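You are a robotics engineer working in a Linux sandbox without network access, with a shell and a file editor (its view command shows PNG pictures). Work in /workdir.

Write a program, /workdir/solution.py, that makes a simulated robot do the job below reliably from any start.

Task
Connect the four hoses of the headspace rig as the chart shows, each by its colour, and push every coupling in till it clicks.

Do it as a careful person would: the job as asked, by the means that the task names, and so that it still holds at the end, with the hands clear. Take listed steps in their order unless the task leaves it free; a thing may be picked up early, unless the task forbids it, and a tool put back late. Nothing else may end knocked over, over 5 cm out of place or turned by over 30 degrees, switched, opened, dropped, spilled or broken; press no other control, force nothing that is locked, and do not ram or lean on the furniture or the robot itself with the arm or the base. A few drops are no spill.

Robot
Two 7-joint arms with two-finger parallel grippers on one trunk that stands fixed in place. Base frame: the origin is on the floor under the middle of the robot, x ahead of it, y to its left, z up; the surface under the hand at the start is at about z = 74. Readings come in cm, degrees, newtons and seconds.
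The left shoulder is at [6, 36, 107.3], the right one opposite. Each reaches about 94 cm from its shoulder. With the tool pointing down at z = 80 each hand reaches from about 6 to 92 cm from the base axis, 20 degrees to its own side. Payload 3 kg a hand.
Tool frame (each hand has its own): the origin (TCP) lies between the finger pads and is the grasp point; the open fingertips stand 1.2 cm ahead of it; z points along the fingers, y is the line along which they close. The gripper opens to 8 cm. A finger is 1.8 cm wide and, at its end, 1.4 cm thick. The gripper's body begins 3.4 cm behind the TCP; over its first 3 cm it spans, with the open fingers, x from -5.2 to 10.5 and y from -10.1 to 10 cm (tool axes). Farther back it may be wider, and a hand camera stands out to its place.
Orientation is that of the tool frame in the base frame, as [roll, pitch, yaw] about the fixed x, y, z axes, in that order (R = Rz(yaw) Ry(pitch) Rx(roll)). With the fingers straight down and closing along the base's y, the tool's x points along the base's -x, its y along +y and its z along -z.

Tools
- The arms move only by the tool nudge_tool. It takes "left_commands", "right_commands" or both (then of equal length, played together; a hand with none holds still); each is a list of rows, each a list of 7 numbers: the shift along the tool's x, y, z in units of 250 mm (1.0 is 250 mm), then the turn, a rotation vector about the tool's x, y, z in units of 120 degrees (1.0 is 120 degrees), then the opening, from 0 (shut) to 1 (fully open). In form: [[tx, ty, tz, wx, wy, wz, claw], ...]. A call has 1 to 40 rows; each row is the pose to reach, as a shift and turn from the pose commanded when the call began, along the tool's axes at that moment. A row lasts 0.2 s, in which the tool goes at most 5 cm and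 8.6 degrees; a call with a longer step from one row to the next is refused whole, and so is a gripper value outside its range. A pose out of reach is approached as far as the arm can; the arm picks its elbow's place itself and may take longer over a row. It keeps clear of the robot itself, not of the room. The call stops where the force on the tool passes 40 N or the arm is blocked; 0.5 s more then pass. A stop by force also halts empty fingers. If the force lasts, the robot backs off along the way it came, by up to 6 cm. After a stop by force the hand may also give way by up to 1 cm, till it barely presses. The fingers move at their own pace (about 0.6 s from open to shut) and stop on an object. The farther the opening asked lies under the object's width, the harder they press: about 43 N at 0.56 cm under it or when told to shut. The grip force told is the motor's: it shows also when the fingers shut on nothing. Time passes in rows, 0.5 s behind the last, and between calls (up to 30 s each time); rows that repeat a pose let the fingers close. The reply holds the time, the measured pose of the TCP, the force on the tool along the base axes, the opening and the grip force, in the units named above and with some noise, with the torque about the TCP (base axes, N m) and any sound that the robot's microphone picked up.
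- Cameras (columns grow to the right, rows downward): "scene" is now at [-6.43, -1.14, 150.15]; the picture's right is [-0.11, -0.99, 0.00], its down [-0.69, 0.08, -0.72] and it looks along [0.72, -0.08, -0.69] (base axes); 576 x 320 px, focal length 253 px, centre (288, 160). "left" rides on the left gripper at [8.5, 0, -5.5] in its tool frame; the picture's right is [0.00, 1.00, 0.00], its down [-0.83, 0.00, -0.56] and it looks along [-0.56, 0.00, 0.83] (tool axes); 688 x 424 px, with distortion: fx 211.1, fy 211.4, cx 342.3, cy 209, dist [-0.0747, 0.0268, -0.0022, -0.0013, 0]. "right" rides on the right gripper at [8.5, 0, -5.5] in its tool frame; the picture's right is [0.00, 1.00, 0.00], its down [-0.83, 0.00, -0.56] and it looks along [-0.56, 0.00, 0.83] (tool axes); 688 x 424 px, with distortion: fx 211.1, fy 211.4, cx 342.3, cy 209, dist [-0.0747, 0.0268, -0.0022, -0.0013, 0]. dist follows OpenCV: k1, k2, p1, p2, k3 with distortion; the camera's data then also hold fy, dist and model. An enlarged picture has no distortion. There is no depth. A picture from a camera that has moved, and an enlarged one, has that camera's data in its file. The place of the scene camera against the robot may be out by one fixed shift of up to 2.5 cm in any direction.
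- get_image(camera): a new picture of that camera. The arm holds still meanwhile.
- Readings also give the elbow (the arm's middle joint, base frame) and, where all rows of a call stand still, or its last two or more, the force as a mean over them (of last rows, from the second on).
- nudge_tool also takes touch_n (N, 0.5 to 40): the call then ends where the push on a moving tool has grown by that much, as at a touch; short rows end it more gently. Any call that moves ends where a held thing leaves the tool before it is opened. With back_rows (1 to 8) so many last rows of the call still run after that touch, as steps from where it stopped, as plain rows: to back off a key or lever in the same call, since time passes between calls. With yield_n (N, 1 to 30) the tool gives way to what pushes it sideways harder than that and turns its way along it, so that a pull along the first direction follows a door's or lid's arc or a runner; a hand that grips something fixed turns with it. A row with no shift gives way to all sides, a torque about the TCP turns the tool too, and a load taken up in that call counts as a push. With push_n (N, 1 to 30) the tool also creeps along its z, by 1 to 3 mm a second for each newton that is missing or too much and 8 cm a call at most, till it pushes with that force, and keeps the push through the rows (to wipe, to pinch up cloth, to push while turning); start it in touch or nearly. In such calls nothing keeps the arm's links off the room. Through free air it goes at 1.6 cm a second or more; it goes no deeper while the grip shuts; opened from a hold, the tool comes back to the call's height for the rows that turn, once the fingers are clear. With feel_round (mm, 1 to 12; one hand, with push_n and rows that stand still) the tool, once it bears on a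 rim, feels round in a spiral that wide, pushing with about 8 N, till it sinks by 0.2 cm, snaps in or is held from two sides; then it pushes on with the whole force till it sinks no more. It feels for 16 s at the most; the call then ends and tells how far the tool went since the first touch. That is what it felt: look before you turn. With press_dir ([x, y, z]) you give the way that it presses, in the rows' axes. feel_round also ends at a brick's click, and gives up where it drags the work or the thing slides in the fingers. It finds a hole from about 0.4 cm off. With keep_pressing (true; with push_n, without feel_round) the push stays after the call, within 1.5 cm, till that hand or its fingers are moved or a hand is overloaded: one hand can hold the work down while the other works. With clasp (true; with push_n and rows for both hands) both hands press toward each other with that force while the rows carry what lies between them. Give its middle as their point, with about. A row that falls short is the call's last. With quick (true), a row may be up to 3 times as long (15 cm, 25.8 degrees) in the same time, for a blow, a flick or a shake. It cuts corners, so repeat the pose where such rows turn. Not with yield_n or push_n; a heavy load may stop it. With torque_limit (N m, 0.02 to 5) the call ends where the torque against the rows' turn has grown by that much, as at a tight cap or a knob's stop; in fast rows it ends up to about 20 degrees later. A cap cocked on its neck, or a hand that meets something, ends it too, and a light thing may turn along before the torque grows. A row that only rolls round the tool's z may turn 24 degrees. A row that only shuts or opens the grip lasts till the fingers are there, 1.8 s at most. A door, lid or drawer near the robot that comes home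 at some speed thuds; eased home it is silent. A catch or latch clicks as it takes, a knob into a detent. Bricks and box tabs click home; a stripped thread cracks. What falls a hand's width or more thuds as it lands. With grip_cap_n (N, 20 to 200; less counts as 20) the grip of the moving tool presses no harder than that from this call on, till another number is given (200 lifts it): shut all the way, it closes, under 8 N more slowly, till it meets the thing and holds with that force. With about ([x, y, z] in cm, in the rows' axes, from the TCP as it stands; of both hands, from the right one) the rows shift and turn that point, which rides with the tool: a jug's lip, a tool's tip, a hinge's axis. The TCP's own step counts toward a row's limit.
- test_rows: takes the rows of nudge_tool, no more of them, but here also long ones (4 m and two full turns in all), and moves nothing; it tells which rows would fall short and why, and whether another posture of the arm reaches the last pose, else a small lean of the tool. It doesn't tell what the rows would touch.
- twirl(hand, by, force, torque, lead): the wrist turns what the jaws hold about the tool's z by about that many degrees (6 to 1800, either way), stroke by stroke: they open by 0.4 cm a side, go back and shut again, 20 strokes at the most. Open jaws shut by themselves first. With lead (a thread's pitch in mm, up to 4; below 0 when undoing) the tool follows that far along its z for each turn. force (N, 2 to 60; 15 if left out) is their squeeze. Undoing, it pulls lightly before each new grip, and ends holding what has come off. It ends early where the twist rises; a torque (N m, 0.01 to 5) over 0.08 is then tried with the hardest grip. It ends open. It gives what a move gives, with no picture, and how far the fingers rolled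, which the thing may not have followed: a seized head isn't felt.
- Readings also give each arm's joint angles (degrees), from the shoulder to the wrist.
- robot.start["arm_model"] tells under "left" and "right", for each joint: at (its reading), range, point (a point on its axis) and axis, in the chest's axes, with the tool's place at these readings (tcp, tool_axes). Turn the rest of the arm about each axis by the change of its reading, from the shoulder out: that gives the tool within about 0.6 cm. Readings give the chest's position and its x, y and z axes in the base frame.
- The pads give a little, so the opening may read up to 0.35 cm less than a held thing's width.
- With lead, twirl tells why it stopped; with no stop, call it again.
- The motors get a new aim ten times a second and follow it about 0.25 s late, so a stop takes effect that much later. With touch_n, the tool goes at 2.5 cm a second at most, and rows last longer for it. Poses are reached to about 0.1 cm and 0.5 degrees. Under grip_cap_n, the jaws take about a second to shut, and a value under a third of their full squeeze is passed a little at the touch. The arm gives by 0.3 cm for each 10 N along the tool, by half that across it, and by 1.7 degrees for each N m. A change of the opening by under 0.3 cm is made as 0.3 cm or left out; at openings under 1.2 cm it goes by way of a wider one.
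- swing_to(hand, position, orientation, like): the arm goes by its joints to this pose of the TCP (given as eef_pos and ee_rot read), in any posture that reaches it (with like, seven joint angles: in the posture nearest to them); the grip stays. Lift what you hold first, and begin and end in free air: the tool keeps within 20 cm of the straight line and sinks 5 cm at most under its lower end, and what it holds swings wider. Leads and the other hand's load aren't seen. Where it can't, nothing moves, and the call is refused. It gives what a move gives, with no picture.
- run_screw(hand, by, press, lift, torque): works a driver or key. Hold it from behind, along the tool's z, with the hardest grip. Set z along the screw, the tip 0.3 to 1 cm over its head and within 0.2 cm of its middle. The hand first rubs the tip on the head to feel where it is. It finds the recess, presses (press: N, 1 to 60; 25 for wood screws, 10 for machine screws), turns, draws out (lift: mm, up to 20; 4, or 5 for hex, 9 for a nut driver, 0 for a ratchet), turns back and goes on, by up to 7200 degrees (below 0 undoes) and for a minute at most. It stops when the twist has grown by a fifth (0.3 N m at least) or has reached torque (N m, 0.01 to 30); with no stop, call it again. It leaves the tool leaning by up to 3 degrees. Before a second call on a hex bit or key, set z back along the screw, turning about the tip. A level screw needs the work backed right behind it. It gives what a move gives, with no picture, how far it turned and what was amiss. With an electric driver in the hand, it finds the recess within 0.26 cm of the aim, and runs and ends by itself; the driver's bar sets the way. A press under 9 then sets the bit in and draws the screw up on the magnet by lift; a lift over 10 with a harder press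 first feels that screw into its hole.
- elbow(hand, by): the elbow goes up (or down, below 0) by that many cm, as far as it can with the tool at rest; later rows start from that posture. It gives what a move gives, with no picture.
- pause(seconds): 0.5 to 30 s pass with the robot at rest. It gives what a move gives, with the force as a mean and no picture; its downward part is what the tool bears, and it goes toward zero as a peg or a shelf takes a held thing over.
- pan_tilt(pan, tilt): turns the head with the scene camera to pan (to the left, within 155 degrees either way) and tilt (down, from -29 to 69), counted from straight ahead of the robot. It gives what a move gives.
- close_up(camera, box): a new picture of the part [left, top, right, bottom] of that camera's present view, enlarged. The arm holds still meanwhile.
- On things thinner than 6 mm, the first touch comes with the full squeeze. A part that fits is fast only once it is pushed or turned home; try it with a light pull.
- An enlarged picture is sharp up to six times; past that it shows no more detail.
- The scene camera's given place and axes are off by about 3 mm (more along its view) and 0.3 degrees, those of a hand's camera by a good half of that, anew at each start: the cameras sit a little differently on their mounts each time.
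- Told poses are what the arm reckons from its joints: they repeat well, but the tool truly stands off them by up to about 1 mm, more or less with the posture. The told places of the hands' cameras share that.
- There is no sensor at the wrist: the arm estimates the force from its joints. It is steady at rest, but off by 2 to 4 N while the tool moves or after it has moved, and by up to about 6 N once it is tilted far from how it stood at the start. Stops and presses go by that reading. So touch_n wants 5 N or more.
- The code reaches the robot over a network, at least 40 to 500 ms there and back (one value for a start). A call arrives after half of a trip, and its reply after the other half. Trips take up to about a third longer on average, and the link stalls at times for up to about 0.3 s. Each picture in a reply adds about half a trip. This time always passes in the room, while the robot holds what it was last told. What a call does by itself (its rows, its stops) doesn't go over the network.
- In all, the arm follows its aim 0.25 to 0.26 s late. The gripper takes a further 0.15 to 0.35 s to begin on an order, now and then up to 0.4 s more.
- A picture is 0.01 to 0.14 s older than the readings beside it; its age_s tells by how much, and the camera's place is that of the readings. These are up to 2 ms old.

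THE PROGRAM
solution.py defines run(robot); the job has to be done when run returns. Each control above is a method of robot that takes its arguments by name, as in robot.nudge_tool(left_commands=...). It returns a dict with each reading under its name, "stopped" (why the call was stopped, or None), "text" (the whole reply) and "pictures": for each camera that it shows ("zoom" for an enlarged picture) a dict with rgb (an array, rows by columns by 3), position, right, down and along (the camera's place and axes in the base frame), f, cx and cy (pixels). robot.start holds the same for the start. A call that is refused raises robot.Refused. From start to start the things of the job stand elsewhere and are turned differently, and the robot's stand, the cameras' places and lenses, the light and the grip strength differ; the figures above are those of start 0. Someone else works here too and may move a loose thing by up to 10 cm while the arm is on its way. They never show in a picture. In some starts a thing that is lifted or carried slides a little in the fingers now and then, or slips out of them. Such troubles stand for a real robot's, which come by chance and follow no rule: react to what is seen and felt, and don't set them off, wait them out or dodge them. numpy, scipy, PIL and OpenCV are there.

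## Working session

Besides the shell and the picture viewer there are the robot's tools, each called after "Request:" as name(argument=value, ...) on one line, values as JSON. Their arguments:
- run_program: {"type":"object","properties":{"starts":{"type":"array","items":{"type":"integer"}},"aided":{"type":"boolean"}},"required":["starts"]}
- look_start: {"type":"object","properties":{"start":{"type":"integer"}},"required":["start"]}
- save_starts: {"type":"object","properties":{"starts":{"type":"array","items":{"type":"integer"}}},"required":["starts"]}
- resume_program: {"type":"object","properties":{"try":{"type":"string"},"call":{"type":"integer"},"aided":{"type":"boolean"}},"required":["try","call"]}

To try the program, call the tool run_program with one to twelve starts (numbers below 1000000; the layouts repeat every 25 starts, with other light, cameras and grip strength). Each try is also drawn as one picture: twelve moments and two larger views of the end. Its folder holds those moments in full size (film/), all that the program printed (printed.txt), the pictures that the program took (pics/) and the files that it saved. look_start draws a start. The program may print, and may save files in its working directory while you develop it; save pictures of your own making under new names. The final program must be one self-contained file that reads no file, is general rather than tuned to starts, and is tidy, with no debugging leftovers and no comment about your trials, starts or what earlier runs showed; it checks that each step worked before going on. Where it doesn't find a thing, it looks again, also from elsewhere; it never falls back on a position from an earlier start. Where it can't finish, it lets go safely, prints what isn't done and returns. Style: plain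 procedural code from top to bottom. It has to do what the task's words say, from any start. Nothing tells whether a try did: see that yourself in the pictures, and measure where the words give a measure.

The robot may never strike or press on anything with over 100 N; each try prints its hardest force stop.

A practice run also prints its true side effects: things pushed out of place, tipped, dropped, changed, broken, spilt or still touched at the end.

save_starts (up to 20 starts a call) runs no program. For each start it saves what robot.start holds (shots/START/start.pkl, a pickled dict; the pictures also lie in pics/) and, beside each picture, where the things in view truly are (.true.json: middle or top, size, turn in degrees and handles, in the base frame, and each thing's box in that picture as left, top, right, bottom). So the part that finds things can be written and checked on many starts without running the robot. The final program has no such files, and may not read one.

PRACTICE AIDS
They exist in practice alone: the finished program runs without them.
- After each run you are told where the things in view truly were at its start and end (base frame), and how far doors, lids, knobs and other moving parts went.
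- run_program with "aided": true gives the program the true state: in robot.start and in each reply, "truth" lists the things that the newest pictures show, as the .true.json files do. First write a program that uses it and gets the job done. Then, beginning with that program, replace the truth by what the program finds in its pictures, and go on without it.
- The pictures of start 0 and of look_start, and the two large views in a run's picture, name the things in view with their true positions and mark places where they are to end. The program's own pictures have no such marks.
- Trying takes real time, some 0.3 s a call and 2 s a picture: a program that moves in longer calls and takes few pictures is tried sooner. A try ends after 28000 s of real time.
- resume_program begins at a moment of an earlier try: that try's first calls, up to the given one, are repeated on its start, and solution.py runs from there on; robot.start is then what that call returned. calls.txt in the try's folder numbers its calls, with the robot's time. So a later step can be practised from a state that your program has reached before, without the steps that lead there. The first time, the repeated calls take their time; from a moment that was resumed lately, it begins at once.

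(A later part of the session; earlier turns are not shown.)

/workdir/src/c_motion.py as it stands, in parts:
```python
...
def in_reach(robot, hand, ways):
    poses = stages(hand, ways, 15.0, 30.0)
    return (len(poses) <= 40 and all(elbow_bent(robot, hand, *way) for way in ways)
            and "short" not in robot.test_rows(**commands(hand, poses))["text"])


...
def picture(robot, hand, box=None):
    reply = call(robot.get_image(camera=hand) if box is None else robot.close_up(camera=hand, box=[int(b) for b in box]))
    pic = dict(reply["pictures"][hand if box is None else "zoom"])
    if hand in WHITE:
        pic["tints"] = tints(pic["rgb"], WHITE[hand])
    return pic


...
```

Request:
run_program(starts=[200,201,202,203,204,205,206,207,208,209,210,211])

```text
start 200: the program ran to its end; ended at 516 s after 268 calls; force stops 0; side effects: none; picture: runs/041_start200/film.png
truly, at the start (base frame, cm): blue hose middle [53.9, -17.5, 74.4]; blue hose coupling middle [65.3, -11.7, 74.7], turned -86.0 degrees; blue hose coupling middle [66.0, -21.7, 74.7], turned -86.0 degrees; green hose middle [53.9, 13.4, 74.5]; green hose coupling middle [66.6, 14.7, 74.7], turned -107.0 degrees; green hose coupling middle [63.9, 5.0, 74.7], turned -109.0 degrees; yellow hose middle [58.3, 8.1, 74.4]; yellow hose coupling middle [71.2, 8.6, 74.7], turned -111.0 degrees; yellow hose coupling middle [67.6, -0.7, 74.7], turned -111.0 degrees; red hose middle [57.2, -40.6, 74.4]; red hose coupling middle [67.1, -32.3, 74.7], turned -73.0 degrees; red hose coupling middle [70.1, -41.8, 74.7], turned -73.0 degrees
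truly, at the end (base frame, cm): blue hose middle [62.9, 17.6, 76.1]; blue hose coupling middle [74.3, 25.2, 78.1], turned -89.0 degrees; blue hose coupling middle [74.3, 10.0, 78.2], turned -91.0 degrees; green hose middle [63.6, 8.9, 76.1]; green hose coupling middle [74.4, 19.6, 78.2], turned -89.0 degrees; green hose coupling middle [74.4, -1.7, 78.2], turned -90.0 degrees; yellow hose middle [63.6, -17.8, 76.1]; yellow hose coupling middle [74.3, -7.3, 78.2], turned -90.0 degrees; yellow hose coupling middle [74.3, -28.7, 78.2], turned -92.0 degrees; red hose middle [62.9, -26.6, 76.2]; red hose coupling middle [74.3, -19.0, 78.2], turned -90.0 degrees; red hose coupling middle [74.3, -34.3, 78.2], turned -90.0 degrees; leather sleeve middle [55.0, -57.5, 75.8], turned -90.0 degrees; gold shoulder plate middle [52.0, -65.5, 74.6], turned -90.0 degrees; square flacon middle [65.0, -56.5, 78.5], turned -90.0 degrees; blue neck insert middle [61.0, -65.5, 74.7], turned -90.0 degrees
All four hoses are connected; every coupling clicked home and bore a light pull.

start 201: the program ran to its end; ended at 634 s after 356 calls; force stops 0; side effects: none; picture: runs/041_start201/film.png
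truly, at the start (base frame, cm): blue hose middle [52.4, -5.2, 74.4]; blue hose coupling middle [65.1, -7.3, 74.7], turned -122.0 degrees; blue hose coupling middle [59.8, -15.8, 74.7], turned -122.0 degrees; green hose middle [55.7, 29.4, 74.4]; green hose coupling middle [68.3, 31.9, 74.7], turned -102.0 degrees; green hose coupling middle [66.3, 22.1, 74.7], turned -102.0 degrees; yellow hose middle [57.3, 14.9, 74.4]; yellow hose coupling middle [70.1, 13.3, 74.7], turned -120.0 degrees; yellow hose coupling middle [65.1, 4.7, 74.7], turned -120.0 degrees; red hose middle [54.9, -38.0, 74.4]; red hose coupling middle [63.8, -28.6, 74.7], turned -66.0 degrees; red hose coupling middle [67.8, -37.8, 74.7], turned -66.0 degrees
truly, at the end (base frame, cm): blue hose middle [64.9, 20.1, 77.1]; blue hose coupling middle [74.4, 25.2, 78.2], turned -88.0 degrees; blue hose coupling middle [74.4, 10.0, 78.2], turned -92.0 degrees; green hose middle [63.9, 9.0, 76.2]; green hose coupling middle [74.4, 19.6, 78.2], turned -88.0 degrees; green hose coupling middle [74.4, -1.7, 78.2], turned -90.0 degrees; yellow hose middle [63.5, -18.0, 76.4]; yellow hose coupling middle [74.3, -7.3, 78.2], turned -90.0 degrees; yellow hose coupling middle [74.3, -28.7, 78.2], turned -91.0 degrees; red hose middle [62.9, -26.6, 76.2]; red hose coupling middle [74.4, -19.0, 78.2], turned -90.0 degrees; red hose coupling middle [74.3, -34.3, 78.2], turned -91.0 degrees; leather sleeve middle [55.0, -57.5, 75.8], turned -90.0 degrees; gold shoulder plate middle [52.0, -65.5, 74.6], turned -90.0 degrees; square flacon middle [65.0, -56.5, 78.5], turned -90.0 degrees; blue neck insert middle [61.0, -65.5, 74.7], turned -90.0 degrees
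All four hoses are connected; every coupling clicked home and bore a light pull.

start 202: the program ran to its end; ended at 629 s after 294 calls; force stops 0; side effects: none; picture: runs/041_start202/film.png
truly, at the start (base frame, cm): blue hose middle [52.7, -18.0, 74.4]; blue hose coupling middle [65.4, -19.3, 74.7], turned -119.0 degrees; blue hose coupling middle [60.6, -28.1, 74.7], turned -119.0 degrees; green hose middle [58.3, 14.5, 74.4]; green hose coupling middle [71.0, 16.1, 74.7], turned -105.0 degrees; green hose coupling middle [68.4, 6.5, 74.7], turned -105.0 degrees; yellow hose middle [52.2, -1.0, 74.4]; yellow hose coupling middle [65.0, -1.9, 74.7], turned -117.0 degrees; yellow hose coupling middle [60.5, -10.8, 74.7], turned -117.0 degrees; red hose middle [46.2, -32.8, 74.4]; red hose coupling middle [58.9, -34.7, 74.7], turned -121.0 degrees; red hose coupling middle [53.7, -43.2, 74.7], turned -121.0 degrees
truly, at the end (base frame, cm): blue hose middle [62.9, 7.6, 76.1]; blue hose coupling middle [74.3, 15.2, 78.2], turned -89.0 degrees; blue hose coupling middle [74.4, 0.0, 78.2], turned -91.0 degrees; green hose middle [64.0, -1.3, 77.3]; green hose coupling middle [74.4, -11.7, 78.2], turned -90.0 degrees; green hose coupling middle [74.3, 9.6, 78.1], turned -88.0 degrees; yellow hose middle [63.5, -27.9, 76.4]; yellow hose coupling middle [74.4, -17.3, 78.2], turned -91.0 degrees; yellow hose coupling middle [74.3, -38.7, 78.2], turned -91.0 degrees; red hose middle [62.9, -36.5, 76.0]; red hose coupling middle [74.3, -29.0, 78.1], turned -90.0 degrees; red hose coupling middle [74.3, -44.3, 78.1], turned -91.0 degrees; leather sleeve middle [55.0, -67.5, 75.8], turned -90.0 degrees; square flacon middle [65.0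, -66.5, 78.5], turned -90.0 degrees; gold shoulder plate middle [52.0, -75.5, 74.6], turned -90.0 degrees; blue neck insert middle [61.0, -75.5, 74.7], turned -90.0 degrees
Something was heard to fall.
All four hoses are connected; every coupling clicked home and bore a light pull.

start 203: the program ran to its end; ended at 699 s after 321 calls; force stops 0; side effects: none; picture: runs/041_start203/film.png
truly, at the start (base frame, cm): blue hose middle [54.1, -4.2, 74.4]; blue hose coupling middle [66.9, -6.3, 74.7], turned -122.0 degrees; blue hose coupling middle [61.7, -14.3, 74.7], turned -120.0 degrees; green hose middle [52.1, 16.0, 74.4]; green hose coupling middle [62.2, 23.9, 74.7], turned -75.0 degrees; green hose coupling middle [64.8, 14.3, 74.7], turned -75.0 degrees; yellow hose middle [54.3, 2.5, 74.6]; yellow hose coupling middle [64.4, 9.8, 74.7], turned -75.0 degrees; yellow hose coupling middle [66.6, 3.1, 74.8], turned -66.0 degrees; red hose middle [58.5, -31.9, 74.4]; red hose coupling middle [70.0, -26.2, 74.7], turned -86.0 degrees; red hose coupling middle [70.7, -36.2, 74.7], turned -86.0 degrees
truly, at the end (base frame, cm): blue hose middle [63.0, 17.7, 76.1]; blue hose coupling middle [74.4, 25.3, 78.2], turned -90.0 degrees; blue hose coupling middle [74.4, 10.0, 78.2], turned -90.0 degrees; green hose middle [63.6, 9.0, 76.0]; green hose coupling middle [74.3, 19.7, 78.2], turned -89.0 degrees; green hose coupling middle [74.3, -1.7, 78.1], turned -91.0 degrees; yellow hose middle [63.5, -17.9, 76.5]; yellow hose coupling middle [74.4, -7.3, 78.2], turned -90.0 degrees; yellow hose coupling middle [74.3, -28.7, 78.2], turned -92.0 degrees; red hose middle [62.9, -26.5, 76.1]; red hose coupling middle [74.3, -19.0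, 78.2], turned -90.0 degrees; red hose coupling middle [74.3, -34.3, 78.2], turned -91.0 degrees; leather sleeve middle [55.0, -57.5, 75.8], turned -90.0 degrees; gold shoulder plate middle [52.0, -65.5, 74.6], turned -90.0 degrees; square flacon middle [65.0, -56.5, 78.5], turned -90.0 degrees; blue neck insert middle [61.0, -65.5, 74.7], turned -90.0 degrees
A hose slipped out of the fingers.
All four hoses are connected; every coupling clicked home and bore a light pull.

start 204: the program ran to its end; ended at 789 s after 337 calls; force stops 0; side effects: none; picture: runs/041_start204/film.png
truly, at the start (base frame, cm): blue hose middle [57.7, -4.4, 74.4]; blue hose coupling middle [69.9, -1.2, 74.7], turned -101.0 degrees; blue hose coupling middle [69.0, -11.2, 74.7], turned -99.0 degrees; green hose middle [49.7, 11.3, 74.4]; green hose coupling middle [59.6, 19.6, 74.7], turned -73.0 degrees; green hose coupling middle [62.5, 10.0, 74.7], turned -73.0 degrees; yellow hose middle [53.4, -5.2, 74.5]; yellow hose coupling middle [66.5, -8.4, 74.7], turned -121.0 degrees; yellow hose coupling middle [61.1, -13.1, 74.7], turned -108.0 degrees; red hose middle [56.2, -40.2, 74.4]; red hose coupling middle [64.1, -30.0, 74.7], turned -60.0 degrees; red hose coupling middle [69.0, -38.7, 74.7], turned -60.0 degrees
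truly, at the end (base frame, cm): blue hose middle [63.0, 12.7, 76.1]; blue hose coupling middle [74.4, 20.2, 78.2], turned -89.0 degrees; blue hose coupling middle [74.3, 5.0, 78.1], turned -90.0 degrees; green hose middle [64.4, 3.9, 77.5]; green hose coupling middle [74.3, -6.7, 78.2], turned -91.0 degrees; green hose coupling middle [74.2, 14.6, 78.2], turned -88.0 degrees; yellow hose middle [63.6, -22.9, 76.2]; yellow hose coupling middle [74.3, -12.3, 78.1], turned -91.0 degrees; yellow hose coupling middle [74.3, -33.7, 78.2], turned -92.0 degrees; red hose middle [62.9, -31.5, 76.1]; red hose coupling middle [74.4, -24.0, 78.2], turned -90.0 degrees; red hose coupling middle [74.3, -39.3, 78.1], turned -91.0 degrees; leather sleeve middle [55.0, -62.5, 75.8], turned -90.0 degrees; square flacon middle [65.0, -61.5, 78.5], turned -90.0 degrees; gold shoulder plate middle [52.0, -70.5, 74.6], turned -90.0 degrees; blue neck insert middle [61.0, -70.5, 74.7], turned -90.0 degrees
All four hoses are connected; every coupling clicked home and bore a light pull.

start 205: the program ran to its end; ended at 644 s after 299 calls; force stops 0; side effects: none; picture: runs/041_start205/film.png
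truly, at the start (base frame, cm): blue hose middle [51.7, -2.7, 74.4]; blue hose coupling middle [63.4, 2.6, 74.7], turned -88.0 degrees; blue hose coupling middle [63.6, -7.4, 74.7], turned -88.0 degrees; green hose middle [55.0, 23.0, 74.4]; green hose coupling middle [67.3, 26.8, 74.7], turned -96.0 degrees; green hose coupling middle [66.2, 16.8, 74.7], turned -96.0 degrees; yellow hose middle [58.7, 2.1, 74.5]; yellow hose coupling middle [70.0, 8.3, 74.7], turned -85.0 degrees; yellow hose coupling middle [70.9, -1.7, 74.7], turned -85.0 degrees; red hose middle [50.5, -31.7, 74.4]; red hose coupling middle [61.7, -25.4, 74.7], turned -83.0 degrees; red hose coupling middle [62.9, -35.3, 74.7], turned -83.0 degrees
truly, at the end (base frame, cm): blue hose middle [63.0, 17.7, 76.2]; blue hose coupling middle [74.4, 25.3, 78.2], turned -90.0 degrees; blue hose coupling middle [74.4, 10.0, 78.2], turned -90.0 degrees; green hose middle [63.6, 9.0, 76.0]; green hose coupling middle [74.4, 19.7, 78.2], turned -89.0 degrees; green hose coupling middle [74.3, -1.6, 78.1], turned -92.0 degrees; yellow hose middle [63.5, -18.0, 76.3]; yellow hose coupling middle [74.4, -7.3, 78.2], turned -90.0 degrees; yellow hose coupling middle [74.3, -28.7, 78.1], turned -91.0 degrees; red hose middle [62.9, -26.6, 76.1]; red hose coupling middle [74.4, -19.0, 78.2], turned -90.0 degrees; red hose coupling middle [74.3, -34.3, 78.2], turned -91.0 degrees; leather sleeve middle [55.0, -57.5, 75.8], turned -90.0 degrees; gold shoulder plate middle [52.0, -65.5, 74.6], turned -90.0 degrees; square flacon middle [65.0, -56.5, 78.5], turned -90.0 degrees; blue neck insert middle [61.0, -65.5, 74.7], turned -90.0 degrees
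All four hoses are connected; every coupling clicked home and bore a light pull.

start 206: the program ran to its end; ended at 734 s after 338 calls; force stops 0; side effects: none; picture: runs/041_start206/film.png
truly, at the start (base frame, cm): blue hose middle [57.3, -22.4, 74.4]; blue hose coupling middle [69.5, -18.2, 74.7], turned -93.0 degrees; blue hose coupling middle [68.9, -28.2, 74.7], turned -93.0 degrees; green hose middle [48.7, 12.9, 74.4]; green hose coupling middle [61.2, 15.9, 74.7], turned -99.0 degrees; green hose coupling middle [59.6, 6.0, 74.7], turned -99.0 degrees; yellow hose middle [53.4, -8.4, 74.4]; yellow hose coupling middle [63.5, -0.4, 74.7], turned -74.0 degrees; yellow hose coupling middle [66.2, -10.0, 74.7], turned -74.0 degrees; red hose middle [52.3, -48.1, 74.4]; red hose coupling middle [61.6, -39.2, 74.7], turned -69.0 degrees; red hose coupling middle [65.2, -48.5, 74.7], turned -69.0 degrees
truly, at the end (base frame, cm): blue hose middle [63.2, 8.5, 76.2]; blue hose coupling middle [74.4, 15.3, 78.2], turned -90.0 degrees; blue hose coupling middle [74.3, 0.0, 78.2], turned -89.0 degrees; green hose middle [63.6, -1.0, 76.1]; green hose coupling middle [74.4, 9.6, 78.2], turned -89.0 degrees; green hose coupling middle [74.3, -11.7, 78.2], turned -92.0 degrees; yellow hose middle [63.5, -27.9, 76.4]; yellow hose coupling middle [74.4, -17.3, 78.1], turned -90.0 degrees; yellow hose coupling middle [74.3, -38.7, 78.2], turned -91.0 degrees; red hose middle [62.9, -36.6, 76.1]; red hose coupling middle [74.3, -29.0, 78.2], turned -90.0 degrees; red hose coupling middle [74.3, -44.3, 78.2], turned -91.0 degrees; leather sleeve middle [55.0, -67.5, 75.8], turned -90.0 degrees; square flacon middle [65.0, -66.5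, 78.5], turned -90.0 degrees; gold shoulder plate middle [52.0, -75.5, 74.6], turned -90.0 degrees; blue neck insert middle [61.0, -75.5, 74.7], turned -90.0 degrees
All four hoses are connected; every coupling clicked home and bore a light pull.

start 207: the program ran to its end; ended at 543 s after 306 calls; force stops 0; side effects: none; picture: runs/041_start207/film.png
truly, at the start (base frame, cm): blue hose middle [50.7, -14.0, 74.4]; blue hose coupling middle [62.4, -8.7, 74.7], turned -89.0 degrees; blue hose coupling middle [62.6, -18.7, 74.7], turned -89.0 degrees; green hose middle [51.4, 15.5, 74.5]; green hose coupling middle [58.8, 26.1, 74.7], turned -58.0 degrees; green hose coupling middle [64.1, 17.6, 74.8], turned -59.0 degrees; yellow hose middle [55.4, 8.0, 74.5]; yellow hose coupling middle [68.3, 7.7, 74.7], turned -114.0 degrees; yellow hose coupling middle [64.1, -1.4, 74.7], turned -115.0 degrees; red hose middle [49.6, -27.2, 74.4]; red hose coupling middle [62.4, -28.1, 74.7], turned -116.0 degrees; red hose coupling middle [58.0, -37.0, 74.7], turned -116.0 degrees
truly, at the end (base frame, cm): blue hose middle [66.9, 17.7, 78.4]; blue hose coupling middle [74.3, 25.3, 78.1], turned -90.0 degrees; blue hose coupling middle [74.4, 10.0, 78.2], turned -90.0 degrees; green hose middle [63.6, 9.0, 76.3]; green hose coupling middle [74.4, 19.7, 78.2], turned -90.0 degrees; green hose coupling middle [74.4, -1.7, 78.2], turned -91.0 degrees; yellow hose middle [63.5, -17.7, 76.3]; yellow hose coupling middle [74.3, -7.3, 78.1], turned -90.0 degrees; yellow hose coupling middle [74.3, -28.6, 78.2], turned -92.0 degrees; red hose middle [62.9, -26.5, 76.1]; red hose coupling middle [74.3, -19.0, 78.2], turned -90.0 degrees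; red hose coupling middle [74.3, -34.3, 78.2], turned -91.0 degrees; leather sleeve middle [55.0, -57.5, 75.8], turned -90.0 degrees; gold shoulder plate middle [52.0, -65.5, 74.6], turned -90.0 degrees; square flacon middle [65.0, -56.5, 78.5], turned -90.0 degrees; blue neck insert middle [61.0, -65.5, 74.7], turned -90.0 degrees
All four hoses are connected; every coupling clicked home and bore a light pull.

start 208: the program ran to its end; ended at 485 s after 274 calls; force stops 0; side effects: none; picture: runs/041_start208/film.png
truly, at the start (base frame, cm): blue hose middle [58.4, -16.8, 74.4]; blue hose coupling middle [65.2, -5.9, 74.7], turned -55.0 degrees; blue hose coupling middle [70.9, -14.1, 74.7], turned -54.0 degrees; green hose middle [54.4, 21.5, 74.4]; green hose coupling middle [63.4, 30.7, 74.7], turned -67.0 degrees; green hose coupling middle [67.3, 21.5, 74.7], turned -67.0 degrees; yellow hose middle [54.1, 4.6, 74.4]; yellow hose coupling middle [66.1, 9.3, 74.7], turned -92.0 degrees; yellow hose coupling middle [65.7, -0.7, 74.7], turned -92.0 degrees; red hose middle [56.0, -27.6, 74.5]; red hose coupling middle [68.0, -24.4, 74.8], turned -96.0 degrees; red hose coupling middle [67.7, -31.8, 74.7], turned -89.0 degrees
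truly, at the end (base frame, cm): blue hose middle [63.0, 17.5, 76.0]; blue hose coupling middle [74.4, 25.3, 78.2], turned -89.0 degrees; blue hose coupling middle [74.3, 10.0, 78.1], turned -90.0 degrees; green hose middle [63.6, 9.2, 76.4]; green hose coupling middle [74.4, 19.7, 78.2], turned -90.0 degrees; green hose coupling middle [74.4, -1.7, 78.2], turned -91.0 degrees; yellow hose middle [63.5, -17.9, 76.5]; yellow hose coupling middle [74.4, -7.3, 78.2], turned -90.0 degrees; yellow hose coupling middle [74.4, -28.7, 78.2], turned -91.0 degrees; red hose middle [62.8, -26.5, 76.2]; red hose coupling middle [74.3, -19.0, 78.2], turned -90.0 degrees; red hose coupling middle [74.2, -34.3, 78.2], turned -91.0 degrees; leather sleeve middle [55.0, -57.5, 75.8], turned -90.0 degrees; gold shoulder plate middle [52.0, -65.5, 74.6], turned -90.0 degrees; square flacon middle [65.0, -56.5, 78.5], turned -90.0 degrees; blue neck insert middle [61.0, -65.5, 74.7], turned -90.0 degrees
All four hoses are connected; every coupling clicked home and bore a light pull.

start 209: the program ran to its end; ended at 488 s after 271 calls; force stops 0; side effects: none; picture: runs/041_start209/film.png
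truly, at the start (base frame, cm): blue hose middle [54.2, -2.5, 74.4]; blue hose coupling middle [66.9, -5.0, 74.7], turned -126.0 degrees; blue hose coupling middle [61.3, -12.9, 74.7], turned -119.0 degrees; green hose middle [54.3, 24.3, 74.4]; green hose coupling middle [66.0, 29.7, 74.7], turned -88.0 degrees; green hose coupling middle [66.3, 19.7, 74.7], turned -88.0 degrees; yellow hose middle [52.6, 0.3, 74.5]; yellow hose coupling middle [60.4, 10.1, 74.7], turned -59.0 degrees; yellow hose coupling middle [64.4, 3.9, 74.8], turned -51.0 degrees; red hose middle [53.0, -22.7, 74.4]; red hose coupling middle [65.7, -24.4, 74.7], turned -120.0 degrees; red hose coupling middle [60.7, -33.1, 74.7], turned -120.0 degrees
truly, at the end (base frame, cm): blue hose middle [63.0, 22.6, 75.9]; blue hose coupling middle [74.3, 30.3, 78.1], turned -91.0 degrees; blue hose coupling middle [74.4, 15.0, 78.2], turned -91.0 degrees; green hose middle [64.8, 14.3, 77.3]; green hose coupling middle [74.4, 3.3, 78.1], turned -90.0 degrees; green hose coupling middle [74.4, 24.7, 78.2], turned -89.0 degrees; yellow hose middle [63.8, -12.5, 77.2]; yellow hose coupling middle [74.3, -2.3, 78.1], turned -93.0 degrees; yellow hose coupling middle [74.4, -23.7, 78.2], turned 89.0 degrees; red hose middle [62.9, -21.6, 76.2]; red hose coupling middle [74.4, -14.0, 78.2], turned -90.0 degrees; red hose coupling middle [74.3, -29.3, 78.2], turned -91.0 degrees; leather sleeve middle [55.0, -52.5, 75.8], turned -90.0 degrees; gold shoulder plate middle [52.0, -60.5, 74.6], turned -90.0 degrees; square flacon middle [65.0, -51.5, 78.5], turned -90.0 degrees; blue neck insert middle [61.0, -60.5, 74.7], turned -90.0 degrees
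All four hoses are connected; every coupling clicked home and bore a light pull.

start 210: the program ran to its end; ended at 602 s after 339 calls; force stops 0; side effects: none; picture: runs/041_start210/film.png
truly, at the start (base frame, cm): blue hose middle [51.2, -16.3, 74.6]; blue hose coupling middle [62.3, -11.1, 74.8], turned -88.0 degrees; blue hose coupling middle [63.8, -19.6, 74.8], turned -86.0 degrees; green hose middle [51.3, 28.2, 74.4]; green hose coupling middle [64.1, 29.4, 74.7], turned -107.0 degrees; green hose coupling middle [61.1, 19.8, 74.7], turned -107.0 degrees; yellow hose middle [57.1, 9.0, 74.4]; yellow hose coupling middle [69.8, 7.0, 74.7], turned -122.0 degrees; yellow hose coupling middle [64.5, -1.5, 74.7], turned -122.0 degrees; red hose middle [58.1, -17.0, 74.4]; red hose coupling middle [70.6, -19.8, 74.7], turned -126.0 degrees; red hose coupling middle [64.8, -28.0, 74.7], turned -124.0 degrees
truly, at the end (base frame, cm): blue hose middle [65.5, 20.2, 76.8]; blue hose coupling middle [74.4, 25.3, 78.2], turned 91.0 degrees; blue hose coupling middle [74.3, 10.1, 78.2], turned -93.0 degrees; green hose middle [63.5, 9.2, 76.9]; green hose coupling middle [74.4, 19.7, 78.2], turned -89.0 degrees; green hose coupling middle [74.3, -1.7, 78.2], turned -90.0 degrees; yellow hose middle [63.5, -17.8, 76.3]; yellow hose coupling middle [74.4, -7.3, 78.1], turned -91.0 degrees; yellow hose coupling middle [74.2, -28.6, 78.1], turned -92.0 degrees; red hose middle [62.9, -26.5, 76.1]; red hose coupling middle [74.4, -19.0, 78.2], turned -90.0 degrees; red hose coupling middle [74.3, -34.3, 78.2], turned -91.0 degrees; leather sleeve middle [55.0, -57.5, 75.8], turned -90.0 degrees; gold shoulder plate middle [52.0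, -65.5, 74.6], turned -90.0 degrees; square flacon middle [65.0, -56.5, 78.5], turned -90.0 degrees; blue neck insert middle [61.0, -65.5, 74.7], turned -90.0 degrees
A hose slipped out of the fingers.
All four hoses are connected; every coupling clicked home and bore a light pull.

start 211: the program ran to its end; ended at 505 s after 293 calls; force stops 0; side effects: none; picture: runs/041_start211/film.png
truly, at the start (base frame, cm): blue hose middle [49.3, -4.5, 74.5]; blue hose coupling middle [61.6, -1.1, 74.7], turned -97.0 degrees; blue hose coupling middle [60.4, -11.1, 74.8], turned -98.0 degrees; green hose middle [51.0, 22.0, 74.4]; green hose coupling middle [63.5, 24.9, 74.7], turned -100.0 degrees; green hose coupling middle [61.8, 15.0, 74.7], turned -100.0 degrees; yellow hose middle [58.9, -9.9, 74.4]; yellow hose coupling middle [71.7, -8.2, 74.7], turned -105.0 degrees; yellow hose coupling middle [69.0, -17.9, 74.7], turned -105.0 degrees; red hose middle [50.4, -34.3, 74.4]; red hose coupling middle [63.2, -32.5, 74.7], turned -105.0 degrees; red hose coupling middle [60.6, -42.2, 74.7], turned -105.0 degrees
truly, at the end (base frame, cm): blue hose middle [62.9, 12.0, 76.1]; blue hose coupling middle [74.3, 20.2, 78.1], turned -88.0 degrees; blue hose coupling middle [74.3, 5.0, 78.2], turned -90.0 degrees; green hose middle [63.6, 4.2, 76.4]; green hose coupling middle [74.3, 14.7, 78.2], turned -91.0 degrees; green hose coupling middle [74.4, -6.7, 78.2], turned -91.0 degrees; yellow hose middle [63.5, -23.0, 76.4]; yellow hose coupling middle [74.4, -12.3, 78.1], turned -89.0 degrees; yellow hose coupling middle [74.4, -33.7, 78.2], turned -90.0 degrees; red hose middle [62.9, -31.6, 76.1]; red hose coupling middle [74.4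, -24.0, 78.2], turned -90.0 degrees; red hose coupling middle [74.4, -39.3, 78.2], turned -90.0 degrees; leather sleeve middle [55.0, -62.5, 75.8], turned -90.0 degrees; square flacon middle [65.0, -61.5, 78.5], turned -90.0 degrees; gold shoulder plate middle [52.0, -70.5, 74.6], turned -90.0 degrees; blue neck insert middle [61.0, -70.5, 74.7], turned -90.0 degrees
All four hoses are connected; every coupling clicked home and bore a light pull.
```

View /workdir/runs/041_start202/film.png

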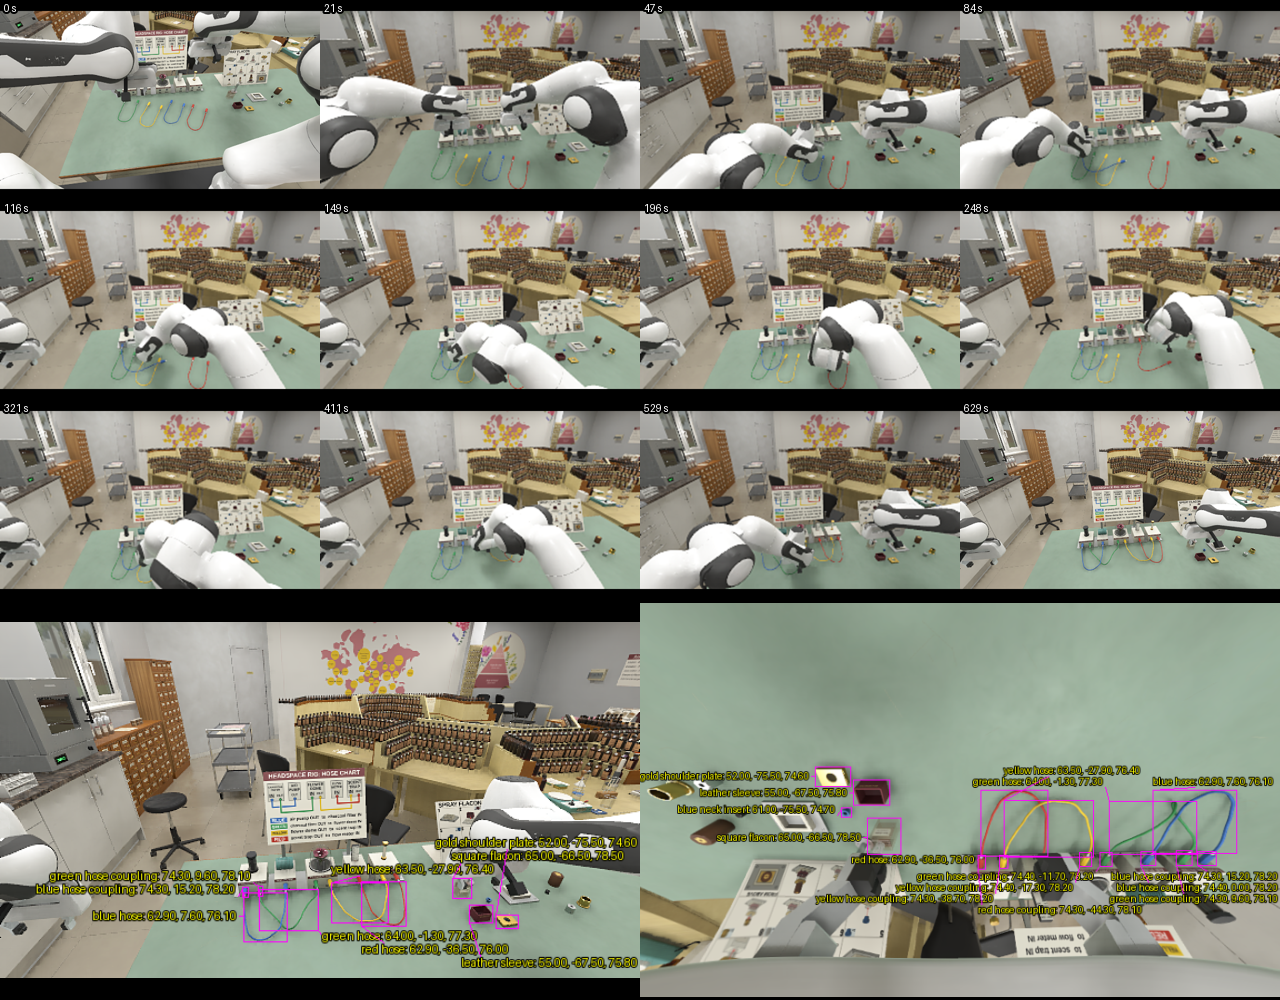

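```bash
cd /workdir && for s in 202 203 210; do echo == $s; cat runs/041_start$s/printed.txt | tail -n 8; ls runs/041_start$s; done; grep -n -i "thud\|fall\|sound" runs/041_start202/calls.txt | head; head -n 5 runs/041_start202/calls.txt; grep -n "heard to fall" -B12 -A6 solution.py
```

```text
== 202
Something was heard to fall.
All four hoses are connected; every coupling clicked home and bore a light pull.
calls.txt
film
film.png
pics
printed.txt
solution.py
== 203
A hose slipped out of the fingers.
All four hoses are connected; every coupling clicked home and bore a light pull.
calls.txt
film
film.png
pics
printed.txt
solution.py
== 210
A hose slipped out of the fingers.
All four hoses are connected; every coupling clicked home and bore a light pull.
calls.txt
film
film.png
pics
printed.txt
solution.py
1 2.2 s nudge_tool
2 4.2 s nudge_tool
3 4.5 s close_up
4 5.0 s close_up
5 5.5 s close_up
527-    aim.update(at=(aim["at"] + position) / 2, axes=aim["axes"] @ Rotation.from_rotvec(miss / 2).as_matrix())
528-    return True
529-
530-
531-def call(reply):
532-    """Keeps a reply's readings and the sounds in it, and reports a slip or a fall."""
533-    NOW.update(reply)
534-    sounds = " ".join(line for line in reply["text"].splitlines() if line.startswith("heard")).replace("click", "snap")
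535-    HEARD.update({sound: True for sound in ("snap", "pop") if sound in sounds})
536-    if "left the tool" in str(reply.get("stopped")):
537-        print("A hose slipped out of the fingers.")
538-    elif "thud" in sounds:
539:        print("Something was heard to fall.")
540-    return reply
541-
542-
543-def shift(robot, hand, by, **options):
544-    aim = AIM[hand]
545-    return move(robot, hand, [(aim["at"] + by, aim["yaw"], aim["tilt"])], **options)
```

```bash
cd /workdir && ls runs/041_start202/pics | grep png | tr '\n' ' ' | head -c 3000; echo; awk '{printf "%s:%s:%s ", $1,$2,$4}' runs/041_start202/calls.txt | sed 's/nudge_tool/n/g; s/get_image/IMG/g; s/close_up/CU/g; s/test_rows/t/g' | fold -w 220; ls runs/041_start202/film
```

```text
000_left.png 000_right.png 000_scene.png 003_zoom.png 004_zoom.png 006_zoom.png 007_zoom.png 008_left.png 009_right.png 014_scene.png 015_zoom.png 019_zoom.png 020_left.png 021_zoom.png 022_right.png 026_zoom.png 027_right.png 034_zoom.png 037_zoom.png 044_zoom.png 061_zoom.png 062_left.png 063_zoom.png 064_right.png 068_zoom.png 069_right.png 074_zoom.png 077_zoom.png 084_zoom.png 099_zoom.png 100_left.png 101_zoom.png 102_right.png 106_zoom.png 107_right.png 112_zoom.png 114_zoom.png 120_zoom.png 136_zoom.png 137_left.png 138_zoom.png 139_right.png 142_zoom.png 143_right.png 148_zoom.png 150_zoom.png 156_zoom.png 170_zoom.png 171_left.png 172_zoom.png 174_right.png 177_zoom.png 178_right.png 182_zoom.png 185_zoom.png 191_zoom.png 205_zoom.png 206_left.png 207_zoom.png 208_right.png 211_zoom.png 212_right.png 216_zoom.png 219_zoom.png 224_zoom.png 240_zoom.png 241_left.png 242_zoom.png 243_right.png 246_zoom.png 247_left.png 251_zoom.png 253_zoom.png 259_zoom.png 273_zoom.png 274_left.png 275_zoom.png 276_right.png 279_zoom.png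 280_left.png 296_zoom.png 297_left.png 298_zoom.png 299_right.png 302_zoom.png 303_left.png 309_zoom.png 311_zoom.png 317_zoom.png 330_zoom.png 331_left.png 332_zoom.png 333_right.png 
1:2.2:n 2:4.2:n 3:4.5:CU 4:5.0:CU 5:5.5:CU 6:6.1:CU 7:6.7:IMG 8:7.2:IMG 9:9.9:n 10:12.3:n 11:13.9:pan_tilt 12:14.2:IMG 13:14.6:CU 14:17.7:n 15:20.5:n 16:21.0:CU 17:21.4:IMG 18:22.5:CU 19:22.9:IMG 20:28.6:n 21:30.6:n 22:3
0.9:CU 23:31.4:IMG 24:35.6:n 25:35.9:t 26:40.7:n 27:42.0:pause 28:42.4:CU 29:46.5:n 30:46.8:CU 31:48.5:n 32:51.1:n 33:52.9:n 34:72.3:n 35:72.7:CU 36:75.5:n 37:77.3:n 38:78.6:n 39:79.8:n 40:81.0:n 41:82.2:n 42:83.8:n 43:8
6.1:n 44:87.5:n 45:95.8:n 46:98.4:n 47:101.3:n 48:101.5:CU 49:102.0:IMG 50:102.9:CU 51:103.3:IMG 52:108.7:n 53:111.3:n 54:111.5:CU 55:112.1:IMG 56:113.0:t 57:116.2:n 58:117.5:pause 59:117.9:CU 60:122.7:n 61:123.0:CU 62:1
24.6:n 63:127.2:n 64:129.2:n 65:141.5:n 66:141.8:CU 67:144.5:n 68:146.5:n 69:147.8:n 70:149.0:n 71:150.2:n 72:151.4:n 73:152.8:n 74:155.3:n 75:156.7:n 76:165.0:n 77:168.3:n 78:172.1:n 79:172.4:CU 80:172.8:IMG 81:173.6:CU
 82:174.1:IMG 83:179.1:n 84:181.1:n 85:181.4:CU 86:181.8:IMG 87:182.6:t 88:185.0:n 89:186.4:pause 90:186.7:CU 91:189.5:n 92:189.8:CU 93:191.4:n 94:194.0:n 95:195.8:n 96:205.7:n 97:206.0:CU 98:208.6:n 99:210.4:n 100:211.6
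:n 101:212.9:n 102:214.1:n 103:215.4:n 104:216.8:n 105:219.0:n 106:220.5:n 107:228.7:n 108:231.3:n 109:235.2:n 110:235.5:CU 111:236.0:IMG 112:236.9:CU 113:237.4:IMG 114:242.4:n 115:243.8:n 116:244.1:CU 117:244.6:IMG 118:
245.8:t 119:248.2:n 120:249.7:pause 121:250.0:CU 122:254.0:n 123:254.4:CU 124:256.0:n 125:258.6:n 126:260.4:n 127:271.4:n 128:271.7:CU 129:274.2:n 130:276.0:n 131:277.2:n 132:278.5:n 133:279.8:n 134:281.0:n 135:282.4:n 1
36:284.6:n 137:286.1:n 138:294.4:n 139:296.1:n 140:299.9:n 141:300.2:CU 142:300.7:IMG 143:301.5:CU 144:301.9:IMG 145:306.9:n 146:309.7:n 147:310.0:CU 148:310.6:IMG 149:311.3:t 150:315.3:n 151:316.6:pause 152:316.9:CU 153
:320.6:n 154:320.9:CU 155:322.5:n 156:325.2:n 157:327.0:n 158:344.0:n 159:344.3:CU 160:347.0:n 161:348.8:n 162:350.0:n 163:351.2:n 164:352.4:n 165:353.6:n 166:355.0:n 167:357.2:n 168:358.7:n 169:366.9:n 170:368.9:n 171:3
71.9:n 172:372.2:CU 173:372.8:IMG 174:373.5:CU 175:374.0:IMG 176:377.9:n 177:379.9:n 178:380.2:CU 179:380.7:IMG 180:381.6:t 181:384.1:n 182:385.4:pause 183:385.7:CU 184:389.3:n 185:389.7:CU 186:391.3:n 187:394.1:n 188:39
5.9:n 189:404.4:n 190:404.7:CU 191:407.4:n 192:409.4:n 193:410.6:n 194:411.9:n 195:413.1:n 196:414.2:n 197:415.5:n 198:417.2:n 199:419.4:n 200:420.8:n 201:429.1:n 202:430.9:n 203:434.7:n 204:435.0:CU 205:435.4:IMG 206:43
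6.1:CU 207:436.6:IMG 208:439.1:n 209:441.5:n 210:441.8:CU 211:442.2:IMG 212:443.0:t 213:445.6:n 214:447.0:pause 215:447.3:CU 216:450.1:n 217:450.6:CU 218:452.1:n 219:454.8:n 220:456.5:n 221:463.2:n 222:463.5:CU 223:466.2
:n 224:468.3:n 225:469.5:n 226:470.7:n 227:471.9:n 228:473.1:n 229:474.6:n 230:476.6:n 231:478.2:n 232:487.2:n 233:489.0:n 234:491.8:n 235:492.1:CU 236:492.6:IMG 237:493.4:CU 238:493.8:IMG 239:497.1:n 240:499.7:n 241:500
.0:CU 242:500.4:IMG 243:501.3:t 244:504.4:n 245:505.9:n 246:508.5:n 247:510.3:n 248:510.7:t 249:529.0:n 250:530.0:n 251:531.9:n 252:533.7:n 253:535.2:n 254:544.5:n 255:546.2:n 256:549.0:n 257:549.3:CU 258:549.7:IMG 259:5
50.4:CU 260:550.9:IMG 261:554.1:n 262:555.8:n 263:556.2:CU 264:556.7:IMG 265:561.3:n 266:561.7:t 267:566.6:n 268:568.0:pause 269:568.3:CU 270:571.6:n 271:571.9:CU 272:573.5:n 273:576.2:n 274:578.1:n 275:591.5:n 276:591.8
:CU 277:594.6:n 278:596.4:n 279:597.7:n 280:598.9:n 281:600.1:n 282:601.3:n 283:602.8:n 284:605.0:n 285:606.5:n 286:614.8:n 287:616.9:n 288:620.8:n 289:621.1:CU 290:621.6:IMG 291:622.2:CU 292:622.6:IMG 293:626.7:n 294:62
9.1:n 00_0s.png
01_21s.png
02_47s.png
03_84s.png
04_116s.png
05_149s.png
06_196s.png
07_248s.png
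08_321s.png
09_411s.png
10_529s.png
11_629s.png
```

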